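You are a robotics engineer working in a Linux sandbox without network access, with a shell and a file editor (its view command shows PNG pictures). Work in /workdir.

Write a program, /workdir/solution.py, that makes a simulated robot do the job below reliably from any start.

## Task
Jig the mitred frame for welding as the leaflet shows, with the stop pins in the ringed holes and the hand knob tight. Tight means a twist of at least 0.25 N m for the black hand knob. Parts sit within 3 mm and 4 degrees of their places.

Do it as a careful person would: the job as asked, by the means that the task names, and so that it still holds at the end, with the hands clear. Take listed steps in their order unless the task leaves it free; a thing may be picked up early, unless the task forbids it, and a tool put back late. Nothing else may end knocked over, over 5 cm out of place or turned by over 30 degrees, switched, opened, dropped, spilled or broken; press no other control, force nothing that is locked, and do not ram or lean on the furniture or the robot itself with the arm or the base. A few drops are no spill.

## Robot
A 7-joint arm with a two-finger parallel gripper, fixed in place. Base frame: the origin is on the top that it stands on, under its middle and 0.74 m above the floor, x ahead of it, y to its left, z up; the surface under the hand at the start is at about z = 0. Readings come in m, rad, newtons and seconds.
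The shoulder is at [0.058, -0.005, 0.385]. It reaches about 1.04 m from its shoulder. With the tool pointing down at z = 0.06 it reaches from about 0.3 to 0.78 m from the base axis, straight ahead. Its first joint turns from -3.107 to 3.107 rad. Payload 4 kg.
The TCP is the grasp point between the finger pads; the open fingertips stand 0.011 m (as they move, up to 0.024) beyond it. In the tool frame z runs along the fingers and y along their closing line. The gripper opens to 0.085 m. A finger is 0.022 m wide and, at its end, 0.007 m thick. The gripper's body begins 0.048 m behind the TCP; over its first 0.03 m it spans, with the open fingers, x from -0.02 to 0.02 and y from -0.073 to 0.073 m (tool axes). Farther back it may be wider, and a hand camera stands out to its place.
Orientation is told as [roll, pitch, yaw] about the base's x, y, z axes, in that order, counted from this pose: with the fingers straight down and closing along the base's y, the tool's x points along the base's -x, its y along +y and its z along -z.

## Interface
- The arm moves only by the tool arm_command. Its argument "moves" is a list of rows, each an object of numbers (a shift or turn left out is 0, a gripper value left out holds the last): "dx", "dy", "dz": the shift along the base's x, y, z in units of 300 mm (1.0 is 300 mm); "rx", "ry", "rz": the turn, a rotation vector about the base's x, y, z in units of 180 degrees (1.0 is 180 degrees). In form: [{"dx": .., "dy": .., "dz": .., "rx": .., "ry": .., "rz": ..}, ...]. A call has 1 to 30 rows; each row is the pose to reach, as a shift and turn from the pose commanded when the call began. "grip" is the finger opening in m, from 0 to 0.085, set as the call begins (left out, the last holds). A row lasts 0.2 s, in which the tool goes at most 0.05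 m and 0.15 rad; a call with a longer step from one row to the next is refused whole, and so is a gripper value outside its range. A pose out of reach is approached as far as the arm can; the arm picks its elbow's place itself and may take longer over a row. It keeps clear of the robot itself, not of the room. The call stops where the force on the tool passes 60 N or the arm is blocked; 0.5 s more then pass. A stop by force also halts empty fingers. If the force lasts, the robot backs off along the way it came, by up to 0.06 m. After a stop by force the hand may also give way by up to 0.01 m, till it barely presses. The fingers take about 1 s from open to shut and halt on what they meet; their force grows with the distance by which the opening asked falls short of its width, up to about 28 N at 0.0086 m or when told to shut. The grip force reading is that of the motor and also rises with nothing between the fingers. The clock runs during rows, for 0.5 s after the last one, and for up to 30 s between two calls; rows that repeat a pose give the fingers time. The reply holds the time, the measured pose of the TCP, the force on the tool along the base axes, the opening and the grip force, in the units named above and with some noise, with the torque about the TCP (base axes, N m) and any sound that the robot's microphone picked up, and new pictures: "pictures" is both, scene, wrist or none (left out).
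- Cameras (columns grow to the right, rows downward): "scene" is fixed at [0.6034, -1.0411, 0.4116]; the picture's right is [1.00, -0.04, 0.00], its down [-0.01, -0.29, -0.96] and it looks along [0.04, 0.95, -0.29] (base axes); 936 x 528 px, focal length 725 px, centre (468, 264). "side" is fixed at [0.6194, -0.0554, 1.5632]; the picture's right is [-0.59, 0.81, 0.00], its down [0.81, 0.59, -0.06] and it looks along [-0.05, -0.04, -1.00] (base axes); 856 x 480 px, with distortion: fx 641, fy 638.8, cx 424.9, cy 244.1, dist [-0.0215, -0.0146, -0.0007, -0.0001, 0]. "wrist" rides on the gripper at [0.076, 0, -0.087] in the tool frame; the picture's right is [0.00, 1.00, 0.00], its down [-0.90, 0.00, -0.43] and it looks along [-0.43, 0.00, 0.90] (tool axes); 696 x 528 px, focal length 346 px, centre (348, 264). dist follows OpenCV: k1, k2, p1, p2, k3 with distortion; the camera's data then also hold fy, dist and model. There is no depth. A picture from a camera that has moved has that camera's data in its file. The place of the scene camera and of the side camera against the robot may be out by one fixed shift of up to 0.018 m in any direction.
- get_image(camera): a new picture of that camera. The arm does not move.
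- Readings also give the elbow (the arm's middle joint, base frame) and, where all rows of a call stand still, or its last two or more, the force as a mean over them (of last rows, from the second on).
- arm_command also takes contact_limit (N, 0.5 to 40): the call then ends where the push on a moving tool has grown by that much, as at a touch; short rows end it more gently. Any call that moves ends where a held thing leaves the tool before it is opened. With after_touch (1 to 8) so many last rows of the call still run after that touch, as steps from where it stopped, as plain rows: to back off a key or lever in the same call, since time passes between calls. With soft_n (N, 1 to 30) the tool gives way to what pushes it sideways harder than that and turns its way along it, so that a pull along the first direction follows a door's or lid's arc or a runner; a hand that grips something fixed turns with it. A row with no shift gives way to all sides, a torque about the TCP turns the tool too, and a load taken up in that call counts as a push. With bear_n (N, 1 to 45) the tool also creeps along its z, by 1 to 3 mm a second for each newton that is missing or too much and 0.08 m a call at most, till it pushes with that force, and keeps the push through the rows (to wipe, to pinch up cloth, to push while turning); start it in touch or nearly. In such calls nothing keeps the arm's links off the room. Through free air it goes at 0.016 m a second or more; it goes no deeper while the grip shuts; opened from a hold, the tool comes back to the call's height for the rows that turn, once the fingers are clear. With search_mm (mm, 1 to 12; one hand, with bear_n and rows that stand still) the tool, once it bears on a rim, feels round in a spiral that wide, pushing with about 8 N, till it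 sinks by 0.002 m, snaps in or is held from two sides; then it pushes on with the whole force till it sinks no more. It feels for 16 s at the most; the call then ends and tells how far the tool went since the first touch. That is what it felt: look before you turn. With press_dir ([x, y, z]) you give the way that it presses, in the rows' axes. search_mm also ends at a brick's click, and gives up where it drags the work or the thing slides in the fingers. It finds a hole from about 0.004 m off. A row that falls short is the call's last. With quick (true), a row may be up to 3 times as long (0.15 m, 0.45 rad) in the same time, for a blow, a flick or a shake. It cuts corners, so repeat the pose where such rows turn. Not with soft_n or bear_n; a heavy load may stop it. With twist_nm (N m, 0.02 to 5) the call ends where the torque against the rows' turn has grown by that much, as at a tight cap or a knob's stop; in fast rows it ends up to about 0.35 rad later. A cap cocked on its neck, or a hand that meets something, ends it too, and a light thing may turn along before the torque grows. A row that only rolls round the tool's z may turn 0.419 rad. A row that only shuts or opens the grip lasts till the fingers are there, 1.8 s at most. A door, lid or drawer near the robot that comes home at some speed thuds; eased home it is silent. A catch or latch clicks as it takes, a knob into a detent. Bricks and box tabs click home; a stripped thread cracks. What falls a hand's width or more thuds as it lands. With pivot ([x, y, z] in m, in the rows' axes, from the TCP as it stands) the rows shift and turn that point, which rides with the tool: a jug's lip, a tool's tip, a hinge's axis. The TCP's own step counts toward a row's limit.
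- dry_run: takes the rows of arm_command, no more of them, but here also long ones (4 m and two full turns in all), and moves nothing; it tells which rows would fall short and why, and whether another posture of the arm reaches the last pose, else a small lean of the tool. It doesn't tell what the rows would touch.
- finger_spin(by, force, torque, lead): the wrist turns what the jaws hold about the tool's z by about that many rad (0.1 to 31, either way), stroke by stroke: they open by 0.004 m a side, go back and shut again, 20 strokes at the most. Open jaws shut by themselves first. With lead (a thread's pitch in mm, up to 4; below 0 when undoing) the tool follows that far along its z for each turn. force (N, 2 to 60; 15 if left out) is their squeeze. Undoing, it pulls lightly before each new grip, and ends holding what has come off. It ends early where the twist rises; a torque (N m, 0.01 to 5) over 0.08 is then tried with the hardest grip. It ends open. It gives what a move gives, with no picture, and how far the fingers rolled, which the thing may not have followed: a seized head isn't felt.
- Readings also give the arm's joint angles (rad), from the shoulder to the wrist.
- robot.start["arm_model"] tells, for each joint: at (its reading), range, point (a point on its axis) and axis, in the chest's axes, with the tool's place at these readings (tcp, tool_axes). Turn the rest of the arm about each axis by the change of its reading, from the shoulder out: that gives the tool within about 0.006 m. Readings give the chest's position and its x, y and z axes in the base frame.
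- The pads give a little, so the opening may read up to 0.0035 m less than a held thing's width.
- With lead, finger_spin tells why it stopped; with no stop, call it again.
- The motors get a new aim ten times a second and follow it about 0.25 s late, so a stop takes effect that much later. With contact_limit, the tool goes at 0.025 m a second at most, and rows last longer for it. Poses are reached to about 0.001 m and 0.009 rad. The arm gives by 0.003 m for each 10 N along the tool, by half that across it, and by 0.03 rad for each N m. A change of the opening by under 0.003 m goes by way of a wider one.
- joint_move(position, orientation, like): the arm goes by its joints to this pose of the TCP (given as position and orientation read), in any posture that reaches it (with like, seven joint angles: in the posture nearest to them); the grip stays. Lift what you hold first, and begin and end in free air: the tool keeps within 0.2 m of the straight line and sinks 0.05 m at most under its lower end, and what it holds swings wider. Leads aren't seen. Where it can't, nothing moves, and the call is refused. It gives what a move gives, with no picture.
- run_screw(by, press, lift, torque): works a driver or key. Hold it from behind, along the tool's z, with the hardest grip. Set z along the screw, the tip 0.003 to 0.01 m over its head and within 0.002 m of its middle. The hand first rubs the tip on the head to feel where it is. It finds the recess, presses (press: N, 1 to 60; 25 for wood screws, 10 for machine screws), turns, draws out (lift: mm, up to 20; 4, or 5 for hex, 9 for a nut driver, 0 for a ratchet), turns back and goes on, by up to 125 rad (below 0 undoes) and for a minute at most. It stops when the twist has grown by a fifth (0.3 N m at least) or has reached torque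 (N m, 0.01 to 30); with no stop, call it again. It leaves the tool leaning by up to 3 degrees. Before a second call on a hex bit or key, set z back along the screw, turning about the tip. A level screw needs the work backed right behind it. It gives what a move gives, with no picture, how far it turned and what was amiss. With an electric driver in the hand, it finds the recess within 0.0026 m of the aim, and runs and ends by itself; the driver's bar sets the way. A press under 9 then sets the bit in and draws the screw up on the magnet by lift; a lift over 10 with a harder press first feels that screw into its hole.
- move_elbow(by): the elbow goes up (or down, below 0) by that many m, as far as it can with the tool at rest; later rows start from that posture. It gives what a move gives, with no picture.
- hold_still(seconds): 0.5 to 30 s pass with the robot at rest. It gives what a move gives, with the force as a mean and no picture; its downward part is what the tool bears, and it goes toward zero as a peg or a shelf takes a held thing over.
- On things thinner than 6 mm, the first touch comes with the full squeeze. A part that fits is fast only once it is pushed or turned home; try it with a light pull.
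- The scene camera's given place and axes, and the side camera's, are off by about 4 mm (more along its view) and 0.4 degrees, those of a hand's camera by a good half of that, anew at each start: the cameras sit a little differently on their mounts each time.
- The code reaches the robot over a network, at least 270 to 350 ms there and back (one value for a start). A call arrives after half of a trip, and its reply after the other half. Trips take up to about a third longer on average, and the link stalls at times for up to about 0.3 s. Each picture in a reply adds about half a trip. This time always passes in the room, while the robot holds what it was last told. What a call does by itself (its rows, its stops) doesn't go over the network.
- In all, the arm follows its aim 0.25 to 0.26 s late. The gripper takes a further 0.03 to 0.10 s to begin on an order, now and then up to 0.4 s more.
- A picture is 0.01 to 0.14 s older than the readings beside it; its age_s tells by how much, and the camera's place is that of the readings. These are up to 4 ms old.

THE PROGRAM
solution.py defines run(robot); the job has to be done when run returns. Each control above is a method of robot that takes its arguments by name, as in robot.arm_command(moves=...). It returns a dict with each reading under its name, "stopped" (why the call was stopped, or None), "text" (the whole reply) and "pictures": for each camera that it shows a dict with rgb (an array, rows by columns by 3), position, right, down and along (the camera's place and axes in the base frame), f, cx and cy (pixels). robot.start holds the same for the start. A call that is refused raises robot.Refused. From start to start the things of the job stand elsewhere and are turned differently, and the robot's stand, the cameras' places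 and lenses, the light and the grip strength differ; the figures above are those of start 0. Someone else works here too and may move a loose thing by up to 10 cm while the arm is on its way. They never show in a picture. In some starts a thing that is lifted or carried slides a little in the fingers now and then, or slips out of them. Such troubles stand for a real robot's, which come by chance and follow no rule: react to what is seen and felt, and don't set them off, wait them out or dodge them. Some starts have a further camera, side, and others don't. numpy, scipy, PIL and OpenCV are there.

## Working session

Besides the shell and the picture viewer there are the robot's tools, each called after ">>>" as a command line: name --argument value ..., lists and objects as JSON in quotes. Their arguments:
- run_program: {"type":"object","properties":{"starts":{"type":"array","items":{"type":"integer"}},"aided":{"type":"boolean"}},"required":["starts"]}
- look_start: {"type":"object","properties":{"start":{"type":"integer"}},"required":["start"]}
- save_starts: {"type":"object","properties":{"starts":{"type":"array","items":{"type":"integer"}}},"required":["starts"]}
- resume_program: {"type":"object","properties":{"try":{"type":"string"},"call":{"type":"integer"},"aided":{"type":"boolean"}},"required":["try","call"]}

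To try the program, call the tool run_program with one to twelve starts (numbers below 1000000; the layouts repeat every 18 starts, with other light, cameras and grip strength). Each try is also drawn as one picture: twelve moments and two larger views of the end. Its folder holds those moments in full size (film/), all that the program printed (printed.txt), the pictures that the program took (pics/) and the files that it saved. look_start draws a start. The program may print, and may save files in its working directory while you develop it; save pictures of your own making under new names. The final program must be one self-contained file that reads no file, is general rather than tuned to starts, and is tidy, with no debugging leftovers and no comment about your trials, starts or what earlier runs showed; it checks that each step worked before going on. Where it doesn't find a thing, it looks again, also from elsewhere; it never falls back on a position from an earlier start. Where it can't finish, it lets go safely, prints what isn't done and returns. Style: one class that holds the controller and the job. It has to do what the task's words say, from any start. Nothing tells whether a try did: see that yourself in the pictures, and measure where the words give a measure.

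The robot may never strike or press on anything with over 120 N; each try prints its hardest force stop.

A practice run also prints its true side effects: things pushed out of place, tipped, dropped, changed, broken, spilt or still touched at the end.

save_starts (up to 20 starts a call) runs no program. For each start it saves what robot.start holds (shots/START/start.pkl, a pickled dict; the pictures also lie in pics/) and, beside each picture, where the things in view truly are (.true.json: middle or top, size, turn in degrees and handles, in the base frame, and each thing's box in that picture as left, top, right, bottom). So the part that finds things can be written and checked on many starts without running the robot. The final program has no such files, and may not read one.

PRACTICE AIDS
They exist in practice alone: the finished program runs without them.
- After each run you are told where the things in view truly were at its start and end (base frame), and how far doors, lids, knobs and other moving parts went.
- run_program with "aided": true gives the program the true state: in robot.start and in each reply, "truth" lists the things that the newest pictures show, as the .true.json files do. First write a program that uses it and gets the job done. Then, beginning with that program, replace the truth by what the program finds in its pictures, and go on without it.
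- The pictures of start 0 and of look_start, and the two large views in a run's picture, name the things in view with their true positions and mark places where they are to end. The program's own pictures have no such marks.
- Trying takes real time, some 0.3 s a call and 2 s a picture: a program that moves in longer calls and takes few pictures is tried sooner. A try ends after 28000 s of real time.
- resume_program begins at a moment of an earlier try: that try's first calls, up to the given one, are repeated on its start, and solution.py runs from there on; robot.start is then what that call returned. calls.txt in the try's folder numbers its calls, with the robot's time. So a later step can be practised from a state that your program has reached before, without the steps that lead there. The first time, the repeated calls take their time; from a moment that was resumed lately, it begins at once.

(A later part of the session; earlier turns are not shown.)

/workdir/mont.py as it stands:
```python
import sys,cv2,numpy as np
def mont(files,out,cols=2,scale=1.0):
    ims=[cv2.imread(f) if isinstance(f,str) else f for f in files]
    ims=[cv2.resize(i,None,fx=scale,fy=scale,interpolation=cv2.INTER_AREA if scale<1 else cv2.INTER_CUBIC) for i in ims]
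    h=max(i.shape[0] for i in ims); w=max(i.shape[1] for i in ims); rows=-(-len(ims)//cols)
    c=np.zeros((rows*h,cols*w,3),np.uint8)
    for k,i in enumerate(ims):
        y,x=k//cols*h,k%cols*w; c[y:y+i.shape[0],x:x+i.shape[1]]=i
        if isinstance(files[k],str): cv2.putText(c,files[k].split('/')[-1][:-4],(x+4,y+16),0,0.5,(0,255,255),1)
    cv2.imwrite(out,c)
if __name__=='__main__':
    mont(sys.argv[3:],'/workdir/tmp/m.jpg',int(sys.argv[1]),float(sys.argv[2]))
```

```bash
cd /workdir; cat src/b_vision* src/c_class* src/d_see*
```

```text
# ---------------------------------------------------------------- vision

def log_colours(rgb):
    """Log red/green, log blue/green and log green: the first two don't change with shade."""
    red, green, blue = np.moveaxis(np.log(cv2.GaussianBlur(rgb.astype(np.float32), (0, 0), 0.7) + 6), -1, 0)
    return red - green, blue - green, green


def table_tint(pictures):
    """The commonest tint among the well lit pixels, which is that of the table."""
    redness, blueness, light = np.concatenate([np.reshape(log_colours(rgb[::4, ::4]), (3, -1)) for rgb in pictures], 1)
    tints = np.c_[redness, blueness][light > np.log(70)]
    counts, reds, blues = np.histogram2d(*tints.T, bins=50, range=((-0.4, 0.6), (-0.8, 0.2)))
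    i, j = np.unravel_index(np.argmax(cv2.blur(counts, (3, 3))), counts.shape)
    return np.median(tints[np.hypot(*(tints - (reds[i], blues[j])).T) < 0.08], 0)


def colour_maps(rgb, tint):
    """For each colour of thing a mask of its pixels, and a map that falls off at its edges."""
    redness, blueness, light = log_colours(rgb)
    glare = (rgb[..., 1] > 244) & (blueness < min(-0.08, tint[1] + 0.15))
    lit, white = light > np.log(22), light > np.log(225)
    redness, blueness = redness - tint[0], blueness - tint[1]
    table = (np.hypot(redness, blueness) < 0.07) & (light > np.log(60))
    light = light - (np.median(light[table]) if table.sum() > 2000 else np.log(160))
    grey = (blueness > 0.12) & (redness < -0.045)
    brass = ((blueness < -0.16) | glare) & (redness < 0.28) & lit
    masks = {'table': table, 'brass': brass | (binary_fill_holes(brass) & white), 'steel': grey & (light > -0.7),
             'black': grey | (light < -1.3), 'pale': grey & (light > -0.35),
             'red': (redness > 0.33) & (blueness > -0.3) & lit, 'ring': (blueness < 0.13) & (light > -0.7),
             'brown': (blueness > 0.055) & (np.abs(redness - 0.05) < 0.12) & (light > -1.5)}
    greyness = np.clip(blueness / 0.25, 0, 1)
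    return masks, dict(masks, steel=np.float16(greyness + 1.5 * light), black=np.float16(greyness - 1.2 * light),
                       red=np.float16(masks['red'] * np.clip(2 + light, 0, 1.5)))


def project(view, points):
    """Pixel places and depths of points; those behind the camera land far outside the picture."""
    local = apply(inverse(view.eye), points)
    depth = local[..., 2:]
    return np.where(depth > 0.01, view.centre + view.f * local[..., :2] / np.maximum(depth, 0.01), -1e5), depth[..., 0]


def sample(image, pixels):
    """The nearest pixels' values, and 0 outside the picture."""
    u, v = np.moveaxis(np.rint(pixels).astype(int), -1, 0)
    inside = (u >= 0) & (u < image.shape[1]) & (v >= 0) & (v < image.shape[0])
    return image[np.where(inside, v, 0), np.where(inside, u, 0)] * inside


def covered(view, solids, grow=2):
    """The pixels that the solids cover."""
    mask = np.zeros(view.rgb.shape[:2], np.uint8)
    for solid in solids:
        pixels, depth = project(view, skin([solid], max(solid[1].max() / 4, 0.008)))
        if (depth > 0.01).sum() > 2:
            cv2.fillConvexPoly(mask, cv2.convexHull(np.rint(pixels[depth > 0.01]).astype(np.int32)), 1)
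    return cv2.dilate(mask, np.ones((2 * grow + 1, 2 * grow + 1), np.uint8)) > 0


def votes(view, colour, lookalikes, screens):
    """+1 where a pixel has the colour, -1 where it hasn't, and 0 where it can't tell."""
    coloured = view.masks[colour]
    unsure = ~view.clear | covered(view, lookalikes) | (covered(view, screens) & ~coloured)
    return np.where(unsure, 0, np.where(coloured, 1, -1)).astype(np.int8)


def evidence(views, ballots, points):
    """The mean vote, from -1 to 1, of the views that can tell about each point."""
    cast = np.array([sample(ballot, project(view, points)[0]) for view, ballot in zip(views, ballots)])
    return cast.sum(0) / np.maximum(np.abs(cast).sum(0), 1)


def ring_centres(view, height):
    """Where the yellow rings in a view lie, if they lie at that height."""
    contours, links = cv2.findContours(view.masks['brass'].astype(np.uint8), cv2.RETR_CCOMP, cv2.CHAIN_APPROX_NONE)
    centres = []
    for contour, link in zip(contours, links[0] if contours else ()):
        if link[2] >= 0:
            rays = np.c_[(contour[:, 0] - view.centre) / view.f, np.ones(len(contour))] @ view.eye[:3, :3].T
            rim = view.eye[:2, 3] + rays[:, :2] * (height - view.eye[2, 3]) / rays[:, 2:]
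            if np.abs(np.hypot(*(rim - rim.mean(0)).T) - 0.0165).max() < 0.004:
                centres.append(rim.mean(0))
    return centres


def lattice(low, high, cell):
    """A grid of level places, indexed by x and then y."""
    return np.stack(np.meshgrid(*(np.arange(a, b, cell) for a, b in zip(low, high)), indexing='ij'), -1)


def inset(polygon, places):
    """How far inside a convex polygon the places lie."""
    outward = unit((np.roll(polygon, -1, 0) - polygon)[:, ::-1] * (1, -1))
    return np.min(np.sum(polygon * outward, 1) - places[..., :2] @ outward.T, -1)


def footprints(views, ballots, size, heights, area, near=None, cell=0.003):
    """Yield level poses in the area, best first, at which a prism of that size and span of heights fits the votes."""
    low, high = (area.min(0), area.max(0)) if near is None else (near - 0.16, near + 0.16)
    grid = lattice(low - size[0] / 2, high + size[0] / 2, cell)
    found = np.min([evidence(views, ballots, np.insert(grid, 2, z, -1)) for z in heights], 0)
    half = np.array(size) / 2
    stride = max(1, int(half[1] / cell / 4) + 1)
    seeds = np.argwhere(cv2.blur(found, (2 * stride + 1,) * 2)[::stride, ::stride] > 0.3) * stride
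    seeds = seeds[inset(area, grid[seeds[:, 0], seeds[:, 1]]) > 0.035]
    along, across = np.linspace(-1, 1, 4 + int(half[0] / half[1])), np.linspace(-1, 1, 4)
    inside = np.array(list(product(along, across))) * (half - min(0.35 * half[1], 0.007))
    around = np.array([(a, s) for a in along for s in (-1, 1)] + [(s, a) for a in 2 * list(across) for s in (-1, 1)])
    around = np.where(np.abs(around) == 1, around * (half + 0.008), around * half)
    yaws = np.linspace(0, np.pi, 1 if size[0] == size[1] else int(half[0] / 0.0025), endpoint=False)
    scores = np.zeros((len(seeds), len(yaws)))
    for i, yaw in enumerate(yaws):
        axes = turn(Z * yaw)[:2, :2].T / cell
        scores[:, i] = (sample(found.T, seeds[:, None] + inside @ axes).mean(1)
                        - 0.7 * np.maximum(sample(found.T, seeds[:, None] + around @ axes), 0).mean(1))
    places = grid[seeds[:, 0], seeds[:, 1]]
    while scores.size and scores.max() > 0.35:
        seed, i = np.unravel_index(scores.argmax(), scores.shape)
        pose = shift(*places[seed]) @ turn(Z * yaws[i])
        scores[(np.abs((places - places[seed]) @ pose[:2, :2]) < half + 0.005).all(1)] = 0
        yield pose


def outline(view, hulls, pose, spacing=3.0):
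    """Points along the outline of a thing in the picture, and the outward pixel normals there."""
    shapes = []
    for hull in hulls:
        corners = apply(pose, hull)
        pixels, depth = project(view, corners)
        if depth.min() < 0.011:
            return np.zeros((0, 3)), np.zeros((0, 2))
        order = cv2.convexHull(pixels.astype(np.float32), returnPoints=False)[:, 0]
        order = np.r_[order, order[0]]
        sides = np.diff(pixels[order], axis=0)
        shapes.append((corners[order], pixels[order][:-1], np.hypot(*sides.T), unit(sides[:, ::-1] * (1, -1))))
    points, normals = [], []
    for shape in shapes:
        corners, _, lengths, outward = shape
        run = np.r_[0, np.cumsum(lengths)]
        at = np.arange(spacing / 2, run[-1], max(spacing, run[-1] / 400))
        side = np.searchsorted(run, at) - 1
        here = corners[side] + ((at - run[side]) / lengths[side])[:, None] * (corners[side + 1] - corners[side])
        free = np.ones(len(at), bool)
        for other in shapes:
            if other is not shape:
                free &= ((project(view, here)[0][:, None] - other[1]) * other[3]).sum(-1).max(1) > 1.5
        points.append(here[free])
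        normals.append(outward[side][free])
    return np.vstack(points), np.vstack(normals)


def edges(view, hulls, colour, pose, reach, screens):
    """Seek the real edge across the expected outline.

    Gives the visible outline points, the direction in space in which each shows a shift, how far
    off the edge was found (nan where none was), the size of a pixel there, and the visible share.
    """
    points, normals = outline(view, hulls, pose)
    pixels, depth = project(view, points)
    seen = sample(view.clear, pixels - 4 * normals) & sample(view.clear, pixels + 4 * normals)
    seen[seen] = ~blocked(view.eye[:3, 3], points[seen], screens)
    points, normals, pixels, grain = points[seen], normals[seen], pixels[seen], depth[seen] / view.f
    if not seen.any():
        return points, points, grain, grain, 0.0

    def profile(image, offsets):
        places = pixels[:, None] + offsets[..., None] * normals[:, None]
        return map_coordinates(image, (places[..., 1], places[..., 0]), np.float32, order=1, mode='nearest')

    span = max(2.5, reach / np.median(grain))
    offsets = np.arange(-span - 2.5, span + 2.75, 0.5)
    level = profile(view.maps[colour].astype(np.float32), offsets[None])
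    drop = (level[:, :-10] + level[:, 2:-8] - level[:, 8:-2] - level[:, 10:]) / 2
    best = np.argmax(drop * (1 - 0.35 * np.abs(offsets[5:-5]) / span), 1)
    found = drop[np.arange(len(best)), best] > 0.5
    offset = offsets[5:-5][best]
    near = np.arange(-2.5, 2.6, 0.5)
    for _ in range(2):
        colours = np.stack([profile(view.rgb[..., c], offset[:, None] + near) for c in range(3)], -1)
        change = unit(colours[:, -3:].sum(1) - colours[:, :3].sum(1))
        slope = np.maximum(np.sum(np.diff(colours, axis=1) * change[:, None], -1), 1e-3) ** 2
        offset = offset + slope @ (near[1:] - 0.25) / slope.sum(1)
    lean = np.sum(normals * (pixels - view.centre), 1) / view.f
    directions = np.c_[normals, -lean] @ view.eye[:3, :3].T
    return points, directions, np.where(found, offset * grain, np.nan), grain, seen.mean()


def robust_step(rows, misses, grain, reach, spread, so_far):
    """The least squares step for edge misses, blind to outliers and held by a prior of that spread."""
    found = np.isfinite(misses)
    rows, misses, noise = rows[found], misses[found], 1.5 * grain[found]
    width, step = np.maximum(reach / 3, 0.7 * grain[found]), np.zeros(len(spread))
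    for _ in range(4):
        weighted = rows.T / (noise ** 2 * (1 + ((misses - rows @ step) / width) ** 2) ** 2)
        step = np.linalg.solve(weighted @ rows + np.diag(spread ** -2.0), weighted @ misses - so_far / spread ** 2)
    return step


def fit(views, hulls, colour, pose, spread, reach=0.006, screens=(), axes=np.eye(3)):
    """Fit a thing's outline to the pictures; spread is the prior on its shift and turn along the axes.

    Gives the pose, the share of the visible outline that lies on edges, and how many views' worth was visible.
    """
    total, spread = np.zeros(6), np.array(spread, float)
    for within in np.geomspace(reach, 0.0015, 5):
        found = [edges(view, hulls, colour, pose, within, screens) for view in views]
        points, directions, misses, grain = (np.concatenate([one[i] for one in found]) for i in range(4))
        rows = np.c_[directions @ axes, np.cross(points - pose[:3, 3], directions) @ axes]
        step = robust_step(rows, misses, grain, within, spread, total)
        total += step
        pose = moved(pose, np.r_[axes @ step[:3], axes @ step[3:]])
    on_edge = 1 / (1 + ((np.nan_to_num(misses, nan=1.0) - rows @ step) / np.maximum(1.5 * grain, 0.0012)) ** 4)
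    return pose, on_edge.sum() / max(len(on_edge), 1), sum(one[4] for one in found)


class Trouble(Exception):
    """A step didn't go as planned."""


class FrameJigger:
    """Drives the arm, keeps a model of the bench, and does the job."""

    def __init__(self, robot):
        self.robot = robot
        self.reading = robot.start
        picture = robot.start['pictures']['wrist']
        camera = frame(np.column_stack([picture[k] for k in ('right', 'down', 'along')]), picture['position'])
        self.nominal_mount = inverse(self.pose) @ camera
        self.mount = self.nominal_mount
        self.tint = None
        self.plate = None
        self.table = 0.0
        self.fixtures = {'stand': STAND}
        self.parts = []
        self.failures = []
        self.held = None
        self.hold = None
        self.width = None

    @property
    def pose(self):
        """The measured pose of the TCP."""
        axes = Rotation.from_euler('xyz', self.reading['orientation']).as_matrix()
        return frame(axes, self.reading['position']) @ DOWN

    # ------------------------------------------------------------ seeing

    def solids(self, without=None):
        """All that is known to stand on the bench, bar one part."""
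        return (sum(self.fixtures.values(), [])
                + [solid for part in self.parts if part is not without and part is not self.held and not part.lost
                   for solid in placed(part.pose, MODELS[part.kind].solids)])

    def develop(self, view):
        """Give a view its camera pose, its colour maps and the mask of what the fingers leave clear."""
        view.eye = view.hand @ self.mount
        view.masks, view.maps = colour_maps(view.rgb, self.tint)
        view.clear = ~covered(view, placed(view.hand, finger_solids(view.opening)), 4)
        view.clear[[0, -1]] = view.clear[:, [0, -1]] = False

    def find_plate(self, views):
        """Match the pattern of the ringed holes to the rings in the views."""
        centres = np.reshape([centre for view in views for centre in ring_centres(view, PLATE_TOP)], (-1, 2))
        best = 3.0
        for yaw in np.radians(np.arange(0, 180, 1.5) if len(centres) else []):
            pattern = RINGED_HOLES @ turn(Z * yaw)[:2, :2].T
            places = (centres[:, None] - pattern).reshape(-1, 2)
            misses = np.linalg.norm((places[:, None] + pattern)[:, :, None] - centres, axis=-1).min(-1)
            scores = np.exp(-(misses / 0.008) ** 2).sum(1)
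            if scores.max() > best:
                best, pose = scores.max(), shift(*places[scores.argmax()], PLATE_TOP) @ turn(Z * yaw)
                self.plate = pose if pose[:2, 1] @ pose[:2, 3] > 0 else pose @ turn(Z * np.pi)
        if self.plate is None:
            raise Trouble('the plate was not found')

    def calibrate(self, views):
        """Refine the plate's pose and the camera's mounting together, on the rings."""
        spread, total = np.r_[0.01, 0.01, 0.002, 0.05, [0.002] * 3, [0.004] * 3], np.zeros(10)
        screens = STAND + self.fixtures.get('leaflet', [])
        for reach in (0.004, 0.003, 0.002, 0.0015, 0.0015):
            rows, misses, grains = [], [], []
            for view in views:
                points, directions, miss, grain, _ = edges(view, MODELS['plate'].hulls, 'ring', self.plate, reach, screens)
                axes = view.eye[:3, :3]
                rows.append(np.c_[directions, np.cross(points - self.plate[:3, 3], directions)[:, 2],
                                  -directions @ axes, -np.cross(points - view.eye[:3, 3], directions) @ axes])
                misses.append(miss)
                grains.append(grain)
            step = robust_step(np.vstack(rows), np.hstack(misses), np.hstack(grains), reach, spread, total)
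            total += step
            self.plate = moved(self.plate, np.r_[step[:3], 0, 0, step[3]])
            self.mount = self.mount @ shift(*step[4:7]) @ turn(step[7:])
            for view in views:
                view.eye = view.hand @ self.mount
        self.table = self.plate[2, 3] - PLATE_TOP
        self.fixtures['plate'] = placed(self.plate, MODELS['plate'].solids)

    def find_leaflet(self, views):
        """Find the leaflet, which leans behind the plate."""
        bench = self.plate @ shift(z=-PLATE_TOP)
        ballots = [votes(view, 'pale', STAND + self.fixtures['plate'], []) for view in views]
        ticks = np.linspace(-1, 1, 6)
        inside = np.array([(0.198 * x, 0.14 * y, 0) for x in ticks for y in ticks])
        around = np.array([(0.225 * x, 0.167 * y, 0) for x in ticks for y in ticks if max(abs(x), abs(y)) == 1])
        places = np.array(list(product(np.arange(-0.5, 0.5, 0.015), np.arange(0.15, 0.5, 0.015), [0])))
        guesses = []
        for yaw in np.radians(np.arange(-30, 31, 4)):
            points = apply(turn(Z * yaw) @ LEAFLET_FACE, np.r_[inside, around])
            found = evidence(views, ballots, apply(bench, places[:, None] + points))
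            scores = found[:, :len(inside)].mean(1) - found[:, len(inside):].mean(1)
            guesses.append((scores.max(), bench @ shift(*places[scores.argmax()]) @ turn(Z * yaw)))
        score, pose = max(guesses, key=lambda guess: guess[0])
        if score < 0.6:
            raise Trouble('the leaflet was not found')
        self.leaflet = fit(views, MODELS['leaflet'].hulls, 'pale', pose, LEVEL, 0.015, self.fixtures['plate'])[0]
        self.fixtures['leaflet'] = placed(self.leaflet, MODELS['leaflet'].solids)

    def find_bench(self, views):
        """Outline the table top. A wall rises from its edge behind the leaflet."""
        grid = np.insert(lattice((-0.3, -1.2), (1.3, 1.2), 0.01), 2, self.table, -1)
        ballots = [votes(view, 'table', [], self.solids()) for view in views]
        wood = cv2.morphologyEx(np.uint8(evidence(views, ballots, grid) > 0.3), cv2.MORPH_OPEN, np.ones((3, 3)))
        bench = self.plate @ shift(z=-PLATE_TOP)
        under = distance(grid, placed(bench, [box((-0.25, -0.2, -0.01), (0.25, 0.2, 0.01))])) < 0
        labels = cv2.connectedComponents(wood | under)[1]
        top = grid[labels == labels[under][0]]
        self.bench = cv2.convexHull(np.float32(top[:, :2]))[:, 0]
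        wall = apply(inverse(bench), top)[:, 1].max() - 0.01
        self.fixtures['wall'] = placed(bench, [box((-1.5, wall, 0), (1.5, wall + 0.3, 1.2))])

    def ballots(self, views, colour):
        """The views' votes for a further thing of this colour; the look of what is already known doesn't count."""
        screens = [solid for name, solids in self.fixtures.items() if name != 'wall' for solid in solids]
        lookalikes = {'brass': placed(self.plate, [post(0.017, -0.001, 0, *hole) for hole in RINGED_HOLES]),
                      'red': []}.get(colour, screens) + self.fixtures['leaflet']
        for part in self.parts:
            shape = MODELS[part.kind]
            alike = shape.colour == colour or colour == 'black'
            (lookalikes if alike else screens).extend(placed(part.pose, shape.solids))
        return [votes(view, colour, lookalikes, screens) for view in views]

    def measure(self, views, kind, pose, screens, reach=0.007):
        """Fit a part as lying flat on what is under it, unless a free fit suits the pictures clearly better."""
        shape = MODELS[kind]
        free = fit(views, shape.hulls, shape.colour, pose, FREE, reach, screens)
        flat = levelled(kind, free[0])
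        lowest = apply(flat, shape.skin)[:, 2].min() - self.table
        floor = min(shape.floors, key=lambda z: abs(z - lowest))
        flat = fit(views, shape.hulls, shape.colour, shift(z=floor - lowest) @ flat, LEVEL, 0.004, screens)
        return free if free[1] > flat[1] + shape.doubt else flat

    def lacking(self, kind):
        return MODELS[kind].count - sum(part.kind == kind for part in self.parts)

    def seek(self, views, near=None, guesses=(), floor=0.0):
        """Add to the model the parts that it lacks and that the views show, anywhere or near a place."""
        height = self.table + floor
        for kind in filter(self.lacking, PARTS):
            shape = MODELS[kind]
            ballots, screens, finds = self.ballots(views, shape.colour), self.solids(), []
            starts = [guess.pose for guess in guesses if guess.kind == kind]
            for size, heights, rests in RESTS[kind]:
                places = footprints(views, ballots, size, np.add(heights, height), self.bench, near)
                starts += [shift(z=height) @ place @ rest for place in islice(places, self.lacking(kind) + 3) for rest in rests]
            beyond = shape.core.mean(0) + np.outer((-1, 1), X * np.ptp(shape.core[:, 0]) * 0.85)
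            for start in starts:
                pose, share, _ = self.measure(views, kind, start, screens)
                overrun = np.maximum(evidence(views, ballots, apply(pose, beyond)), 0).mean() * (kind != 'pin')
                finds.append((share * evidence(views, ballots, apply(pose, shape.core)).mean() - 0.6 * overrun, pose))
            for merit, pose in sorted(finds, key=lambda find: -find[0]):
                core = apply(pose, shape.core)
                if (self.lacking(kind) and merit > 0.35 and np.mean(distance(core, self.solids()) < 0.001) < 0.3
                        and evidence(views, ballots, core).mean() > 0.5):
                    self.parts.append(SimpleNamespace(kind=kind, pose=pose, slot=None, lost=False, put_off=False, share=merit))
                    ballots = self.ballots(views, shape.colour)
        for part in self.parts:
            if part.kind == 'bridge' and part.slot is None and 0.013 < part.pose[2, 3] - self.table < 0.021:
                self.fixtures.setdefault('cradle', placed(part.pose, CRADLE))

    def find_rack(self, views):
        ballots = self.ballots(views, 'brown')
        size, heights, (rest,) = RESTS['rack'][0]
        for place in islice(footprints(views, ballots, size, heights, self.bench, cell=0.005), 3):
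            pose, share, _ = fit(views, MODELS['rack'].hulls, 'brown', shift(z=self.table) @ place @ rest, LEVEL, 0.012,
                                 self.solids())
            if share > 0.35:
                self.fixtures['rack'] = placed(pose, MODELS['rack'].solids)
                return
```

```bash
cd /workdir; cat src/e_move* src/f_look*
```

```text
    # ------------------------------------------------------------ moving

    def call(self, control, **arguments):
        """Use one of the robot's controls and keep its readings. Gives why it was stopped, if it was."""
        try:
            self.reading = getattr(self.robot, control)(**arguments)
        except self.robot.Refused as refusal:
            raise Trouble(f'{control} was refused: {refusal}') from None
        stopped = self.reading['stopped']
        if self.held and ('left the tool' in (stopped or '') or not self.grips(self.held)):
            part, self.held = self.held, None
            part.pose, part.lost = self.pose @ self.hold, True
            raise Trouble(f'the {part.kind} slipped from the fingers')
        if any(key.startswith('out of reach') for key in self.reading):
            raise Trouble('the arm fell short')
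        return stopped

    def grips(self, part):
        return abs(self.reading['width'] - self.width) < HANDLING[part.kind].play

    def rows(self, poses):
        scale = np.repeat((0.3, np.pi), 3)
        return [dict(zip(('dx', 'dy', 'dz', 'rx', 'ry', 'rz'), (difference(self.pose, pose) / scale).tolist()))
                for pose in poses]

    def follow(self, poses, **options):
        return self.call('arm_command', moves=self.rows(poses), **options)

    def line(self, target, stride=0.015, **options):
        """Go straight to a pose near by. Gives why the move was stopped, if it was."""
        step, count = difference(self.pose, target), min(1 + int(effort(self.pose, target) / stride), 29)
        return self.follow([moved(self.pose, step * i / count) for i in range(1, count + 1)], **options)

    def settle(self, target):
        """Trim away the arm's tracking error."""
        for gain in (1.0, 0.8, 0.7, 0.6, 0.6):
            error = difference(self.pose, target)
            if np.linalg.norm(error * (1, 1, 0.5, 0.06, 0.06, 0.08)) < 0.0007:
                return
            self.follow([moved(self.pose, gain * error)] * 2)

    def creep(self, target):
        """Go to a pose by a way that should be free, and stop at any touch."""
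        while True:
            share = min(1.0, 0.022 / max(effort(self.pose, target), 1e-6))
            if self.line(moved(self.pose, difference(self.pose, target) * share), contact_limit=6):
                return effort(self.pose, target) < 0.003
            if share == 1.0:
                return True

    def open_to(self, opening):
        self.follow([self.pose] * 2, grip=opening)

    def moving_points(self, opening=None):
        """The skin of the hand and of what it holds, in the tool frame."""
        points = hand_skin(round(self.reading['width'] if opening is None else opening, 3))
        if self.held:
            points = np.r_[points, np.insert(apply(self.hold, MODELS[self.held.kind].skin), 3, 0, 1)]
        return points

    def room(self, poses, points, solids):
        """The least clearance of points that ride through these poses."""
        cloud = np.vstack([np.c_[apply(pose, points[:, :3]), points[:, 3]] for pose in poses])
        return clearance(cloud, solids, self.table)

    def route(self, target, points):
        """The polar corners of a free way to the target: up, round the robot, and down. None if there is none."""
        start, end, solids = polar(self.pose), polar(target), self.solids()
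        tightest = min(self.room([self.pose], points, solids), self.room([target], points, solids))
        for extra, tucked in product((0, 0.02, 0.04, 0.07, 0.11, 0.16, 0.22, 0.28), (False, True)):
            stops = np.array([start, start, start, end, end, end])
            stops[1:5, 2] = max(start[2], end[2]) + extra
            if tucked:
                stops[2:4, 1], stops[2:4, 3:5] = np.clip(min(start[1], end[1]), 0.3, 0.36), 0
            legs = [leg(a, b, 0.016) for a, b in zip(stops, stops[1:])]
            if effort(self.pose, target) < 0.02 and tightest > 0:
                return stops[[0, -1]]
            if (np.isfinite(strain(np.array(sum(legs[1:], []))[::-1][:-4])).all()
                    and self.room(sum(legs[1:4], []), points, solids) > 0.012
                    and self.room(legs[0] + legs[4], points, solids) > min(0.008, tightest - 0.001)):
                return stops
        return None

    def sweep(self, stops, **options):
        """Drive through polar corners, easing into each."""
        stride, batch = (0.034 if self.held else 0.043), []
        for start, end in zip(stops, stops[1:]):
            pieces = np.linspace(start, end, 2 + len(leg(start, end, stride, True)) // 26)
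            for poses in (leg(a, b, stride, True) for a, b in zip(pieces, pieces[1:]) if np.abs(a - b).max() > 1e-4):
                if len(batch) + len(poses) > 28:
                    self.drive(batch, **options)
                    batch = []
                batch += poses
        self.drive(batch or [self.pose], **options)

    def drive(self, poses, **options):
        stopped = self.follow(poses + poses[-1:], **options)
        if stopped:
            raise Trouble(f'a free move was stopped: {stopped}')

    def travel(self, target, opening=None):
        stops = self.route(target, np.r_[self.moving_points(), self.moving_points(opening)] if opening else self.moving_points())
        if stops is None:
            raise Trouble('no free way was found')
        self.sweep(stops, **({} if opening is None else {'grip': opening}))

    def feasible(self, *targets):
        """Whether the robot itself expects to get through these poses."""
        stops = [polar(pose) for pose in (self.pose,) + targets]
        poses = [pose for a, b in zip(stops, stops[1:]) for pose in leg(a, b, 0.14)]
        try:
            return 'would fall short' not in self.robot.dry_run(moves=self.rows(poses[:30]))
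        except self.robot.Refused:
            return True

    def raise_elbow(self):
        """Keep the elbow over the line from the shoulder to the wrist, as the reach is reckoned for that."""
        joints = self.reading['joint angles']
        if abs(np.sin(joints[1]) * np.sin(joints[2])) > 0.2:
            self.call('move_elbow', by=0.2)

    # ------------------------------------------------------------ looking

    def take_view(self):
        self.follow([self.pose], pictures='wrist')
        picture = self.reading['pictures']['wrist']
        camera = np.column_stack([picture[k] for k in ('right', 'down', 'along')])
        view = SimpleNamespace(rgb=picture['rgb'], hand=frame(camera @ self.nominal_mount[:3, :3].T, self.reading['position']),
                               f=picture['f'], centre=np.array([picture['cx'], picture['cy']]), opening=self.reading['width'])
        if self.tint is not None:
            self.develop(view)
        return view

    def look_at(self, points, span, earlier=(), without=None, rolls=np.radians(np.arange(-135, 136, 45))):
        """Take a view of the points from that far, and from a side that the earlier views lack."""
        centre, solids, options = points.mean(0), self.solids(without), []
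        leans = [(0, 0), (0.55, 0), (0.7, 0), (-0.55, 0)] + [0.33 * spin[:2, 0] for spin in spins(8)]
        for lean, roll in product(leans, rolls):
            eye = from_polar(heading(centre - SHOULDER), 0, 0, *lean, roll) @ self.mount
            ray = eye[:3, :3] @ unit(Z - 0.15 * Y)
            eye[:3, 3] = centre - span * ray
            tool = eye @ inverse(self.mount)
            if np.isfinite(strain(tool)):
                x, y, z = apply(inverse(eye), points).T
                hidden = (blocked(eye[:3, 3], points, solids + placed(tool, finger_solids(self.reading['width'])))
                          | (np.abs(x) > 0.93 * z) | (np.abs(y) > 0.7 * z))
                alike = sum(np.exp((ray @ unit(centre - view.eye[:3, 3]) - 1) / 0.1) for view in earlier)
                travel = effort(self.pose, tool) + abs(polar(tool)[5] - polar(self.pose)[5]) / 6
                options.append((travel + 0.4 * strain(tool) + 1.5 * (1 + ray[2]) + 3 * hidden.mean() + 1.5 * alike, tool))
        for _, tool in sorted(options, key=lambda option: option[0])[:25]:
            if self.room([tool], self.moving_points(), self.solids()) > 0.02:
                stops = self.route(tool, self.moving_points())
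                if stops is not None and self.feasible(tool):
                    self.sweep(stops)
                    return self.take_view()
        raise Trouble('no place to look from was found')

    def scan(self):
        """Take views all round the bench from above anything that stands on it."""
        side = 1 if self.pose[1, 3] > 0 else -1
        places = [np.array([side * azimuth, radius, height, out, 0, 0])
                  for radius, height, out, sense in ((0.295, 0.375, 0.0, -1), (0.33, 0.35, 0.57, 1))
                  for azimuth in sense * np.radians((-64, -32, 0, 32, 64))]
        if self.line(shift(z=max(0.0, 0.375 - self.pose[2, 3])) @ self.pose, 0.03, grip=0.0):
            raise Trouble('the hand could not rise')
        first = from_polar(*places[0])
        self.call('joint_move', position=first[:3, 3].tolist(), like=[float(places[0][0]), -0.1, 0, 1.95, 0, 1.3, 0],
                  orientation=Rotation.from_matrix((first @ DOWN)[:3, :3]).as_euler('xyz').tolist())
        views = []
        for place in places:
            self.sweep([polar(self.pose), place])
            views.append(self.take_view())
        return views

    def survey(self):
        """Build the model of the bench."""
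        views = self.scan()
        self.tint = table_tint([view.rgb for view in views])
        for view in views:
            self.develop(view)
        self.find_plate(views)
        self.calibrate(views)
        self.find_leaflet(views)
        self.find_bench(views)
        rings = apply(self.plate, np.insert(RINGED_HOLES, 2, 0, 1))
        for roll in np.radians((0, 125, 45, -45, -125)[1:]):
            views.append(self.look_at(rings, 0.29, rolls=[roll]))
        self.calibrate(views)
        self.find_rack(views)
        self.seek(views)

    def forget(self, part):
        self.parts = [other for other in self.parts if other is not part]

    def support(self, views, part):
        """The share of a part's visible core that has its colour, and how many views' worth was visible."""
        core, hits = apply(part.pose, MODELS[part.kind].core), []
        for view in views:
            pixels = project(view, core)[0]
            visible = sample(view.clear, pixels) & ~blocked(view.eye[:3, 3], core, self.solids(part))
            hits += list(sample(view.masks[MODELS[part.kind].colour], pixels)[visible])
        return np.mean(hits or 1), len(hits) / len(core)

    def inspect(self, part):
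        """Look at a part's place from two sides and find anew what lies there.

        Gives the part as it was found, or None, and the views.
        """
        shape, views = MODELS[part.kind], []
        points = apply(part.pose, np.vstack(shape.hulls))
        for _ in range(2):
            views.append(self.look_at(points, 0.2 + 0.3 * np.ptp(shape.skin[:, 0]), views, part))
        self.forget(part)
        for other in self.parts:
            share, seen = self.support(views, other)
            if other.slot is None and share < 0.5 < seen:
                self.forget(other)
        known = len(self.parts)
        self.seek(views, part.pose[:2, 3], [part])
        found = [other for other in self.parts[known:] if other.kind == part.kind]
        return min(found, key=lambda other: np.linalg.norm(other.pose[:3, 3] - part.pose[:3, 3]), default=None), views

    def see_held(self):
        """Measure how the held part sits between the fingers."""
        view, shape = self.take_view(), MODELS[self.held.kind]
        fits = [fit([view], shape.hulls, shape.colour, view.hand @ start @ self.hold, IN_HAND, 0.005, (), view.hand[:3, :3])
                for start in (shift(), shift(0.006), shift(-0.006), shift(z=0.006))]
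        pose, share, _ = max(fits, key=lambda one: one[1] + 0.05 * (one is fits[0]))
        if share > 0.4:
            self.hold = inverse(view.hand) @ pose
```

```bash
cd /workdir; cat src/g_job*; cat hooks.py build.py dv.py
```

```text
    # ------------------------------------------------------------ handling

    def fits(self, tool, opening, solids, ways):
        """Whether the open hand has room at a pose and on the given ways out of it."""
        points = hand_skin(round(opening, 3))
        return (self.room([tool], points, solids) > 0.0015
                and self.room([shift(*(way * back)) @ tool for way in ways for back in (0.012, 0.026, 0.04, STAND_OFF)],
                              points, solids) > 0.0015)

    def way_out(self, part, tool, width, solids):
        """The least level shift after which a gripped part can be lifted, as from under the plate's rim."""
        own, hand = np.insert(apply(inverse(tool) @ part.pose, MODELS[part.kind].skin), 3, 0, 1), hand_skin(width)
        beside = [solid for solid in solids if self.room([tool], own, [solid]) > -0.004]
        needed = min(self.room([tool], own, beside), 0.002) - 0.001
        for step in [np.zeros(3)] + [length * spin[:3, 0] for length in (0.005, 0.012, 0.022, 0.035) for spin in spins(12)]:
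            slide = [shift(*(step * share)) @ tool for share in (0.3, 0.65, 1)]
            lift = [shift(z=z) @ slide[-1] for z in np.arange(0.007, 0.06, 0.007)]
            if (self.room(lift, own, beside) > needed + 0.0025 and self.room(slide, own, beside) > needed
                    and self.room(slide + lift, hand, solids) > 0.001):
                return step
        return None

    def grip_costs(self, kind, poses, goals, upright):
        """How poor each grip is for taking a part from each pose to the best of the goals, as the arm's reach goes."""
        how = HANDLING[kind]
        places = np.array(goals)[:, None] @ how.tools
        place_costs = np.where(upright & (places[..., 2, 2] > -0.999), np.inf, strain(places))
        return strain(poses[:, None] @ how.tools) + how.costs + place_costs.min(0), place_costs

    def plan(self, part, goals, upright=False):
        """The easiest grip that suits both the part's place and one of the goals, or None."""
        how, solids = HANDLING[part.kind], self.solids(part)
        starts = part.pose @ how.turns
        costs, place_costs = self.grip_costs(part.kind, starts, goals, upright)
        for failure in self.failures:
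            costs += 0.6 * np.exp(-np.sum(((starts[:, None] @ how.tools - failure)[..., :3, :] * (2, 2, 2, 40)) ** 2, (-1, -2)))

        @lru_cache(maxsize=None)
        def goal_for(grip):
            for index in np.argsort(place_costs[:, grip])[:np.isfinite(place_costs[:, grip]).sum()]:
                tool = goals[index] @ how.tools[grip]
                if self.fits(tool, how.widths[grip] + RELEASE, solids, (Z, -tool[:3, 2])):
                    return goals[index]

        refusals = 0
        for start, grip in zip(*np.unravel_index(np.argsort(costs, None)[:np.isfinite(costs).sum()], costs.shape)):
            tool, width = starts[start] @ how.tools[grip], how.widths[grip]
            before, opening = tool @ shift(z=-STAND_OFF), width + 2 * how.gaps[grip]
            if not (self.fits(tool, opening, solids, [-tool[:3, 2]]) and np.isfinite(strain(before))
                    and self.room([tool], hand_skin(width), solids) > 0.0012 and goal_for(grip) is not None):
                continue
            slide = self.way_out(part, tool, width, solids)
            if slide is not None and self.feasible(before, tool, shift(z=0.06) @ tool, shift(z=0.05) @ goal_for(grip) @ how.tools[grip]):
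                return SimpleNamespace(start=starts[start], tool=tool, before=before, width=width, opening=opening,
                                       slide=slide, goal=goal_for(grip))
            refusals += 1
            if refusals > 25:
                break
        return None

    def pick(self, part, views, goals, upright=False):
        """Grip and lift a part so that it can be taken to one of the goals. Gives that goal, or None if no grip suits."""
        plan = self.plan(part, goals, upright)
        if plan is None:
            return None
        self.travel(plan.before, plan.opening)
        view = self.take_view()
        pose, share, _ = self.measure(views + [view], part.kind, part.pose, self.solids(part), 0.004)
        if self.support([view], part)[0] < 0.75 or np.linalg.norm((pose - part.pose)[:3, 3]) > 0.006:
            raise Trouble(f'the {part.kind} is no longer where it was')
        part.pose = pose
        plan = self.plan(part, goals, upright)
        if plan is None:
            return None
        self.failures.append(plan.tool)
        self.travel(plan.before, plan.opening)
        self.settle(plan.before)
        if not self.creep(plan.tool):
            raise Trouble(f'the fingers met something on the way to the {part.kind}')
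        self.settle(plan.tool)
        hold, self.width = inverse(plan.tool) @ plan.start, plan.width
        hold[[0, 2], 3] = (inverse(self.pose) @ plan.start)[[0, 2], 3]
        self.follow([self.pose], grip=0.0)
        if not self.grips(part):
            raise Trouble(f'the fingers did not close on the {part.kind}')
        self.failures.pop()
        self.held, self.hold, part.slot = part, hold, None
        if plan.slide.any():
            self.creep(shift(*plan.slide) @ shift(z=0.001) @ self.pose)
        if not self.creep(shift(z=0.021) @ self.pose):
            raise Trouble(f'the {part.kind} caught on something')
        self.line(shift(z=0.04) @ self.pose)
        return plan.goal

    def put(self, goal, way_in):
        """Bring the held part down on a goal by touch, and let go once it is down."""
        part = self.held

        def tool_at(outward, up):
            return shift(z=up) @ goal @ shift(y=outward) @ inverse(self.hold)

        def standing_proud():
            return (self.pose @ self.hold)[2, 3] - goal[2, 3]

        self.travel(tool_at(*way_in[0]))
        for _ in range(3):
            self.see_held()
            self.settle(tool_at(*way_in[0]))
            if all(self.creep(tool_at(*offsets)) for offsets in way_in[1:]):
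                self.settle(tool_at(*way_in[-1]))
                self.line(shift(z=-way_in[-1][1] - 0.006) @ self.pose, contact_limit=7)
            if standing_proud() > 0.003:
                self.follow([self.pose] * 4, bear_n=10, search_mm=4, press_dir=[0, 0, -1])
            if standing_proud() < 0.0035:
                return self.let_go()
            self.line(shift(z=way_in[0][1] - standing_proud()) @ self.pose)
        raise Trouble(f'the {part.kind} would not go down')

    def let_go(self):
        part, self.held = self.held, None
        part.pose = self.pose @ self.hold
        self.open_to(self.reading['width'] + RELEASE)

    def back_off(self):
        self.creep(self.pose @ shift(z=-0.02))
        self.line(self.pose @ shift(z=0.02 - STAND_OFF))

    def free_spots(self, part):
        """Poses in which a part would rest near by with room all round, and well within reach."""
        shape, solids = MODELS[part.kind], self.solids(part)
        rest = frame(levelled(part.kind, part.pose)[:3, :3])
        rest = shift(z=self.table - apply(rest, shape.skin)[:, 2].min()) @ rest
        grid = np.insert(lattice(self.bench.min(0), self.bench.max(0), 0.03), 2, self.table + 0.03, -1).reshape(-1, 3)
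        radius = np.hypot(*(grid - SHOULDER)[:, :2].T)
        grid = grid[(inset(self.bench, grid) > 0.1) & (radius > 0.3) & (radius < 0.62) & (distance(grid, solids) > 0.06)]
        spots, own = [], np.insert(shape.skin, 3, 0, 1)
        for place in grid[np.argsort(np.linalg.norm(grid - part.pose[:3, 3], axis=1))]:
            poses = [shift(*place[:2]) @ spin @ rest for spin in spins(12)]
            spots += [pose for pose in poses if clearance(np.c_[apply(pose, shape.skin), own[:, 3]], solids, -1, 0.04) > 0.035]
            if len(spots) > 60:
                break
        costs = np.array([self.grip_costs(part.kind, spot @ HANDLING[part.kind].turns[::3], self.goals(part.kind), False)[0].min()
                          for spot in spots])
        return [spot for spot, cost in zip(spots, costs) if cost <= costs.min() + 0.35]

    def drag(self, part):
        """Draw a tube that can't be gripped to where it can be, with the shut fingertips on its top."""
        shape, solids, hand = MODELS[part.kind], self.solids(part), hand_skin(0.0)
        own = np.insert(shape.skin + (0, 0, 0.001), 3, 0, 1)
        needed = min(self.room([part.pose], own, solids), 0.004) - 0.0015
        options = []
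        ways = [spin[:3, 0] for spin in spins(24)]
        if part.kind == 'pin':
            ways = [way for way in ways if abs(way @ part.pose[:3, 2]) > 0.96]
        for length, way in product((0.03, 0.05, 0.08, 0.12, 0.17, 0.23), ways):
            step = length * way
            path = [shift(*(step * share)) @ part.pose for share in np.linspace(0, 1, 2 + int(length / 0.012))]
            end = path[-1][:3, 3]
            radius, gap = np.hypot(*(end - SHOULDER)[:2]), distance(apply(path[-1], 0.4 * shape.core), solids).min()
            if inset(self.bench, end) > 0.1 and self.room(path, own, solids) > needed:
                options.append((length + 6 * max(radius - 0.68, 0.3 - radius, 0) + 12 * max(0.042 - gap, 0), step))
        top = apply(part.pose, shape.skin)[:, 2].max()
        for _, step in sorted(options, key=lambda option: option[0])[:8]:
            presses = []
            for out, roll, across in product(np.arange(-0.6, 0.7, 0.075), np.radians(np.arange(-150, 151, 15)), (0, 0.007, -0.007)):
                spot = np.r_[part.pose[:2, 3] + across * part.pose[:2, 1] * (part.kind != 'pin'), top]
                axes = frame(from_polar(heading(spot - SHOULDER), 0, 0, out, 0, roll)[:3, :3])
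                tips = apply(axes, hand[:, :3])
                tool = shift(*(spot - tips[tips[:, 2] < tips[:, 2].min() + 0.0008].mean(0))) @ axes
                presses.append((strain(tool) + strain(shift(*step) @ tool) + 30 * abs(across), tool))
            for cost, tool in sorted(presses, key=lambda press: press[0])[:150]:
                path = [shift(*(step * share)) @ tool for share in np.linspace(0, 1, 8)]
                if (np.isfinite(cost) and self.room(path + [shift(z=z) @ tool for z in (0.015, 0.03)], hand, solids) > 0.003
                        and self.feasible(shift(z=0.03) @ tool, tool, path[-1])):
                    self.travel(shift(z=0.03) @ tool, 0.0)
                    self.settle(shift(z=0.03) @ tool)
                    if not self.line(shift(z=-0.036) @ self.pose, contact_limit=5):
                        raise Trouble(f'the {part.kind} was not under the fingers')
                    self.line(shift(*step) @ self.pose, 0.007, bear_n=8, press_dir=[0, 0, -1])
                    part.pose = shift(*(self.pose - tool)[:2, 3]) @ part.pose
                    self.line(shift(z=0.04) @ self.pose)
                    return
        raise Trouble(f'the {part.kind} can be neither gripped nor drawn out')

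    # ------------------------------------------------------------ the job

    def slot_pose(self, kind, slot):
        return self.plate @ HANDLING[kind].slots[slot]

    def open_slots(self, kind):
        taken = [part.slot for part in self.parts if part.kind == kind]
        return [slot for slot in range(MODELS[kind].count) if slot not in taken]

    def goals(self, kind):
        return [self.slot_pose(kind, slot) @ spin for slot in self.open_slots(kind) for spin in HANDLING[kind].slot_turns]

    def misfit(self, part, slot):
        """A part's distance and angle from a slot."""
        error = inverse(self.slot_pose(part.kind, slot)) @ part.pose
        axis = 2 if part.kind in ('pin', 'knob') else 1
        return np.linalg.norm(error[:3, 3]), np.arccos(min(1.0, abs(error[axis, axis])))

    def fetch(self, kind):
        """Take one more part of a kind to its place, or make it easier to take."""
        how = HANDLING[kind]
        loose = [part for part in self.parts if part.kind == kind and part.slot is None]
        if not loose:
            return self.search()
        chosen = min(loose, key=lambda part: (part.put_off, effort(frame(origin=self.pose[:3, 3]), frame(origin=part.pose[:3, 3]))))
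        part, views = self.inspect(chosen)
        if part is None:
            return self.search(chosen.pose[:3, 3])
        goal = self.pick(part, views, self.goals(kind), upright=kind == 'knob')
        if goal is not None:
            slot = min(self.open_slots(kind), key=lambda slot: np.linalg.norm((self.slot_pose(kind, slot) - goal)[:3, 3]))
            self.put(goal, how.way_in)
            if kind == 'knob':
                self.tighten(part)
            self.back_off()
            self.check(part, slot)
        elif len(loose) > 1 and not chosen.put_off:
            part.put_off = True
        else:
            self.move_aside(part, views)

    def move_aside(self, part, views):
        """Bring a part to where it can be gripped as its slot needs."""
        part.put_off = True
        goal = self.pick(part, views, self.free_spots(part))
        if goal is None:
            return self.drag(part)
        self.put(goal, SET_DOWN)
        self.back_off()

    def lay_out(self):
        """Move aside what the finished frame would wall in."""
        for part in [part for part in self.parts if part.kind in ('bridge', 'knob')]:
            self.fixtures['frame'] = [solid for kind in PARTS[:3] for slot in range(MODELS[kind].count)
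                                      for solid in placed(self.slot_pose(kind, slot), MODELS[kind].solids)]
            loose, self.parts = self.parts, [part]
            walled_in = self.plan(part, self.free_spots(part)) is None
            self.parts = loose
            del self.fixtures['frame']
            if walled_in:
                part, views = self.inspect(part)
                if part:
                    self.move_aside(part, views)

    def check(self, part, slot):
        """Look at a part that was put in a slot, and count it as fitted if it sits there."""
        shape = MODELS[part.kind]
        views = [self.look_at(apply(part.pose, np.vstack(shape.hulls)), 0.17 + 0.25 * np.ptp(shape.skin[:, 0]), (), part)]
        part.pose, share, _ = self.measure(views, part.kind, part.pose, self.solids(part))
        off, angle = self.misfit(part, slot)
        if part.kind == 'knob' or share > 0.4 and off < 0.0025 and angle < 0.06:
            part.slot = slot

    def tighten(self, knob):
        for _ in range(6):
            stopped = self.call('finger_spin', by=25, force=20, torque=0.5, lead=1.25)
            if stopped:
                break
        knob.pose = self.pose @ self.hold

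    def search(self, near=None):
        self.seek(self.scan())

    def recover(self):
        """Get the hand empty and clear after a step went wrong."""
        if self.held:
            self.line(shift(z=0.03) @ self.pose, contact_limit=10)
            self.held.pose = self.pose @ self.hold
            spots = np.array(self.free_spots(self.held))
            self.put(spots[np.argmin(strain(spots @ inverse(self.hold)))], SET_DOWN)
        elif self.reading['finger_force'] > 5 and self.reading['width'] > 0.005:
            self.open_to(min(self.reading['width'] + RELEASE, 0.085))
        self.back_off()

    def install(self, kind):
        for _ in range(3 * MODELS[kind].count + 6):
            if not self.open_slots(kind):
                return
            try:
                self.raise_elbow()
                self.fetch(kind)
            except Trouble as trouble:
                print(f'{trouble}; trying again')
                self.recover()
        raise Trouble(f'not every {kind} could be fitted')

    def do_job(self):
        self.survey()
        self.lay_out()
        for kind in PARTS:
            self.install(kind)


def run(robot):
    FrameJigger(robot).do_job()


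# ======== development hooks (not part of the final program)
import pickle as _pk, time as _tm, copy as _cp, traceback as _tb
np.set_printoptions(suppress=True, linewidth=250, precision=1)
_f = open('dev.txt', 'w', buffering=1)
_S = SimpleNamespace(n=0, calls=0, truth=[], t0=_tm.time())
def _say(J, *a): print(f"[{J.reading['time_s']:6.1f} c{_S.calls} v{_S.n}]", *a, file=_f)
def _mm(v): return '(' + ','.join(f'{x * 1000:.1f}' for x in v) + ')'
def _vs(J, kind, pose):
    T = [t for t in _S.truth if kind in t['name'].split()]
    if not T: return ''
    t = min(T, key=lambda t: np.linalg.norm(t['centre'] - pose[:3, 3]))
    return (f"err{_mm(pose[:3, 3] - t['centre'])} tilt {np.degrees(np.arccos(np.clip(pose[2, 2], -1, 1))):.0f}/{t['tilt']}"
            + (f" dyaw {(np.degrees(heading(pose[:3, 0])) - t['yaw'] + 90) % 180 - 90:.1f}" if kind in ('long', 'short', 'bridge') else ''))
class _Robot:
    def __init__(s, r): s._r, s.start, s.Refused = r, r.start, r.Refused
    def __getattr__(s, n):
        def g(**kw):
            _S.calls += 1
            r = getattr(s._r, n)(**kw)
            if r.get('pictures') and 'truth' in r: _S.truth = r['truth']
            if n == 'dry_run' and 'would fall short' in r: print('      dry:', r['would fall short'][:170], file=_f)
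            elif n != 'dry_run' and (r['stopped'] or any(k.startswith('out of') for k in r)):
                print(f'      c{_S.calls} {n}', {k: v for k, v in kw.items() if k != 'moves'}, str(r['stopped'] or [r[k] for k in r if k.startswith('out of')])[:90], 'F', r['contact_force'], 'w', r['width'], file=_f)
            return r
        return g
def _hook(name, after, before=None):
    f = getattr(FrameJigger, name)
    def g(J, *a, **k):
        b = before(J, *a, **k) if before else None
        r = f(J, *a, **k)
        after(J, r, b, *a, **k)
        return r
    setattr(FrameJigger, name, g)
def _view(J, v, b):
    _S.n += 1
    st = {k: x for k, x in vars(J).items() if k not in ('robot', 'reading')}
    with open('views.pkl', 'ab') as f:
        _pk.dump((_S.n, _S.calls, {k: getattr(v, k) for k in ('hand', 'f', 'centre', 'opening')}, cv2.imencode('.png', v.rgb)[1] if False else None, st, _S.truth,
                  {k: x for k, x in J.reading.items() if k not in ('pictures', 'truth', 'text')}), f)
_hook('take_view', _view)
_hook('survey', lambda J, r, b: _say(J, 'survey', len(J.parts), 'plate', _mm(J.plate[:3, 3]), f'{np.degrees(heading(J.plate[:3, 0])):.2f}', 'mount', difference(J.nominal_mount, J.mount) * 1000, list(J.fixtures), [(p.kind, round(float(p.share), 2)) for p in J.parts if p.share < 0.6], 'lacks', [k for k in PARTS if J.lacking(k)]))
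_hook('inspect', lambda J, r, b, p: _say(J, 'inspect', p.kind, _mm(p.pose[:3, 3]), 'NOT FOUND' if r[0] is None else f'moved{_mm((r[0].pose - p.pose)[:3, 3])} q{r[0].share:.2f} ' + _vs(J, p.kind, r[0].pose), 'known', len(J.parts)))
_hook('plan', lambda J, r, b, p, g, u=False: _say(J, ' plan', p.kind, 'None' if r is None else f'lean{np.degrees(np.arccos(-r.tool[2, 2].clip(-1, 1))):.0f} roll{np.degrees(polar(r.tool)[5]):.0f} grip{_mm((inverse(r.start) @ r.tool)[:3, 3])} open{r.opening * 1000:.0f} slide{np.linalg.norm(r.slide) * 1000:.0f} goal{_mm(apply(inverse(J.plate), r.goal[:3, 3]))}', _vs(J, p.kind, p.pose)))
_hook('pick', lambda J, r, b, *a, **k: r is not None and _say(J, ' picked w', J.reading['width'], 'T', J.reading['ft_torque']))
_hook('see_held', lambda J, r, b: _say(J, ' held', _mm(difference(b, J.hold)[:3]), np.degrees(difference(b, J.hold)[3:]), _vs(J, J.held.kind, J.pose @ J.hold)), lambda J: J.hold.copy())
_hook('let_go', lambda J, r, b: _say(J, ' let go', _mm(apply(inverse(J.plate), b.pose[:3, 3]))), lambda J: J.held)
_hook('check', lambda J, r, b, p, s: _say(J, ' check', p.kind, 'OK' if p.slot is not None else 'BAD', _mm((inverse(J.slot_pose(p.kind, s)) @ p.pose)[:3, 3]), f'{np.degrees(J.misfit(p, s)[1]):.1f}deg', _vs(J, p.kind, p.pose)))
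_hook('drag', lambda J, r, b, p: _say(J, ' dragged', p.kind, _mm((p.pose - b)[:3, 3])), lambda J, p: p.pose.copy())
_hook('tighten', lambda J, r, b, p: _say(J, ' tightened', _mm(apply(inverse(J.plate), p.pose[:3, 3])), J.reading['stopped']))
_init = Trouble.__init__
def _trouble(self, *a):
    _init(self, *a); print('   TROUBLE', *a, f'c{_S.calls}', file=_f)
Trouble.__init__ = _trouble
_run = run
def run(robot):
    try: _run(_Robot(robot))
    except Exception:
        print(_tb.format_exc(), file=_f); print('EXC', _tb.format_exc().splitlines()[-1])
    print('real', round(_tm.time() - _S.t0), 'cpu', round(_tm.process_time()), 'calls', _S.calls, 'views', _S.n, file=_f)
import sys,dv
s=dv.source()
if 'final' not in sys.argv: s+=open('hooks.py').read()
for extra in sys.argv[1:]:
    if extra.endswith('.py'): s+=open(extra).read()
open('solution.py','w').write(s); compile(s,'solution.py','exec'); print(len(dv.source().splitlines()),'lines')
import sys,pickle,time,glob,numpy as np
sys.path.insert(0,'/workdir')
from mont import mont
np.set_printoptions(suppress=True,linewidth=200,precision=1)
def source(parts='abcdefghij'): return ''.join(open(f).read() for f in sorted(glob.glob('/workdir/src/*.py')) if f.split('/')[-1][0] in parts)
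def load(parts='abcdefghij'):
    import os
    g={}; s=source(parts); f=f'/tmp/_all{os.getpid()}.py'; open(f,'w').write(s); exec(compile(s,f,'exec'),g)
    return g
```

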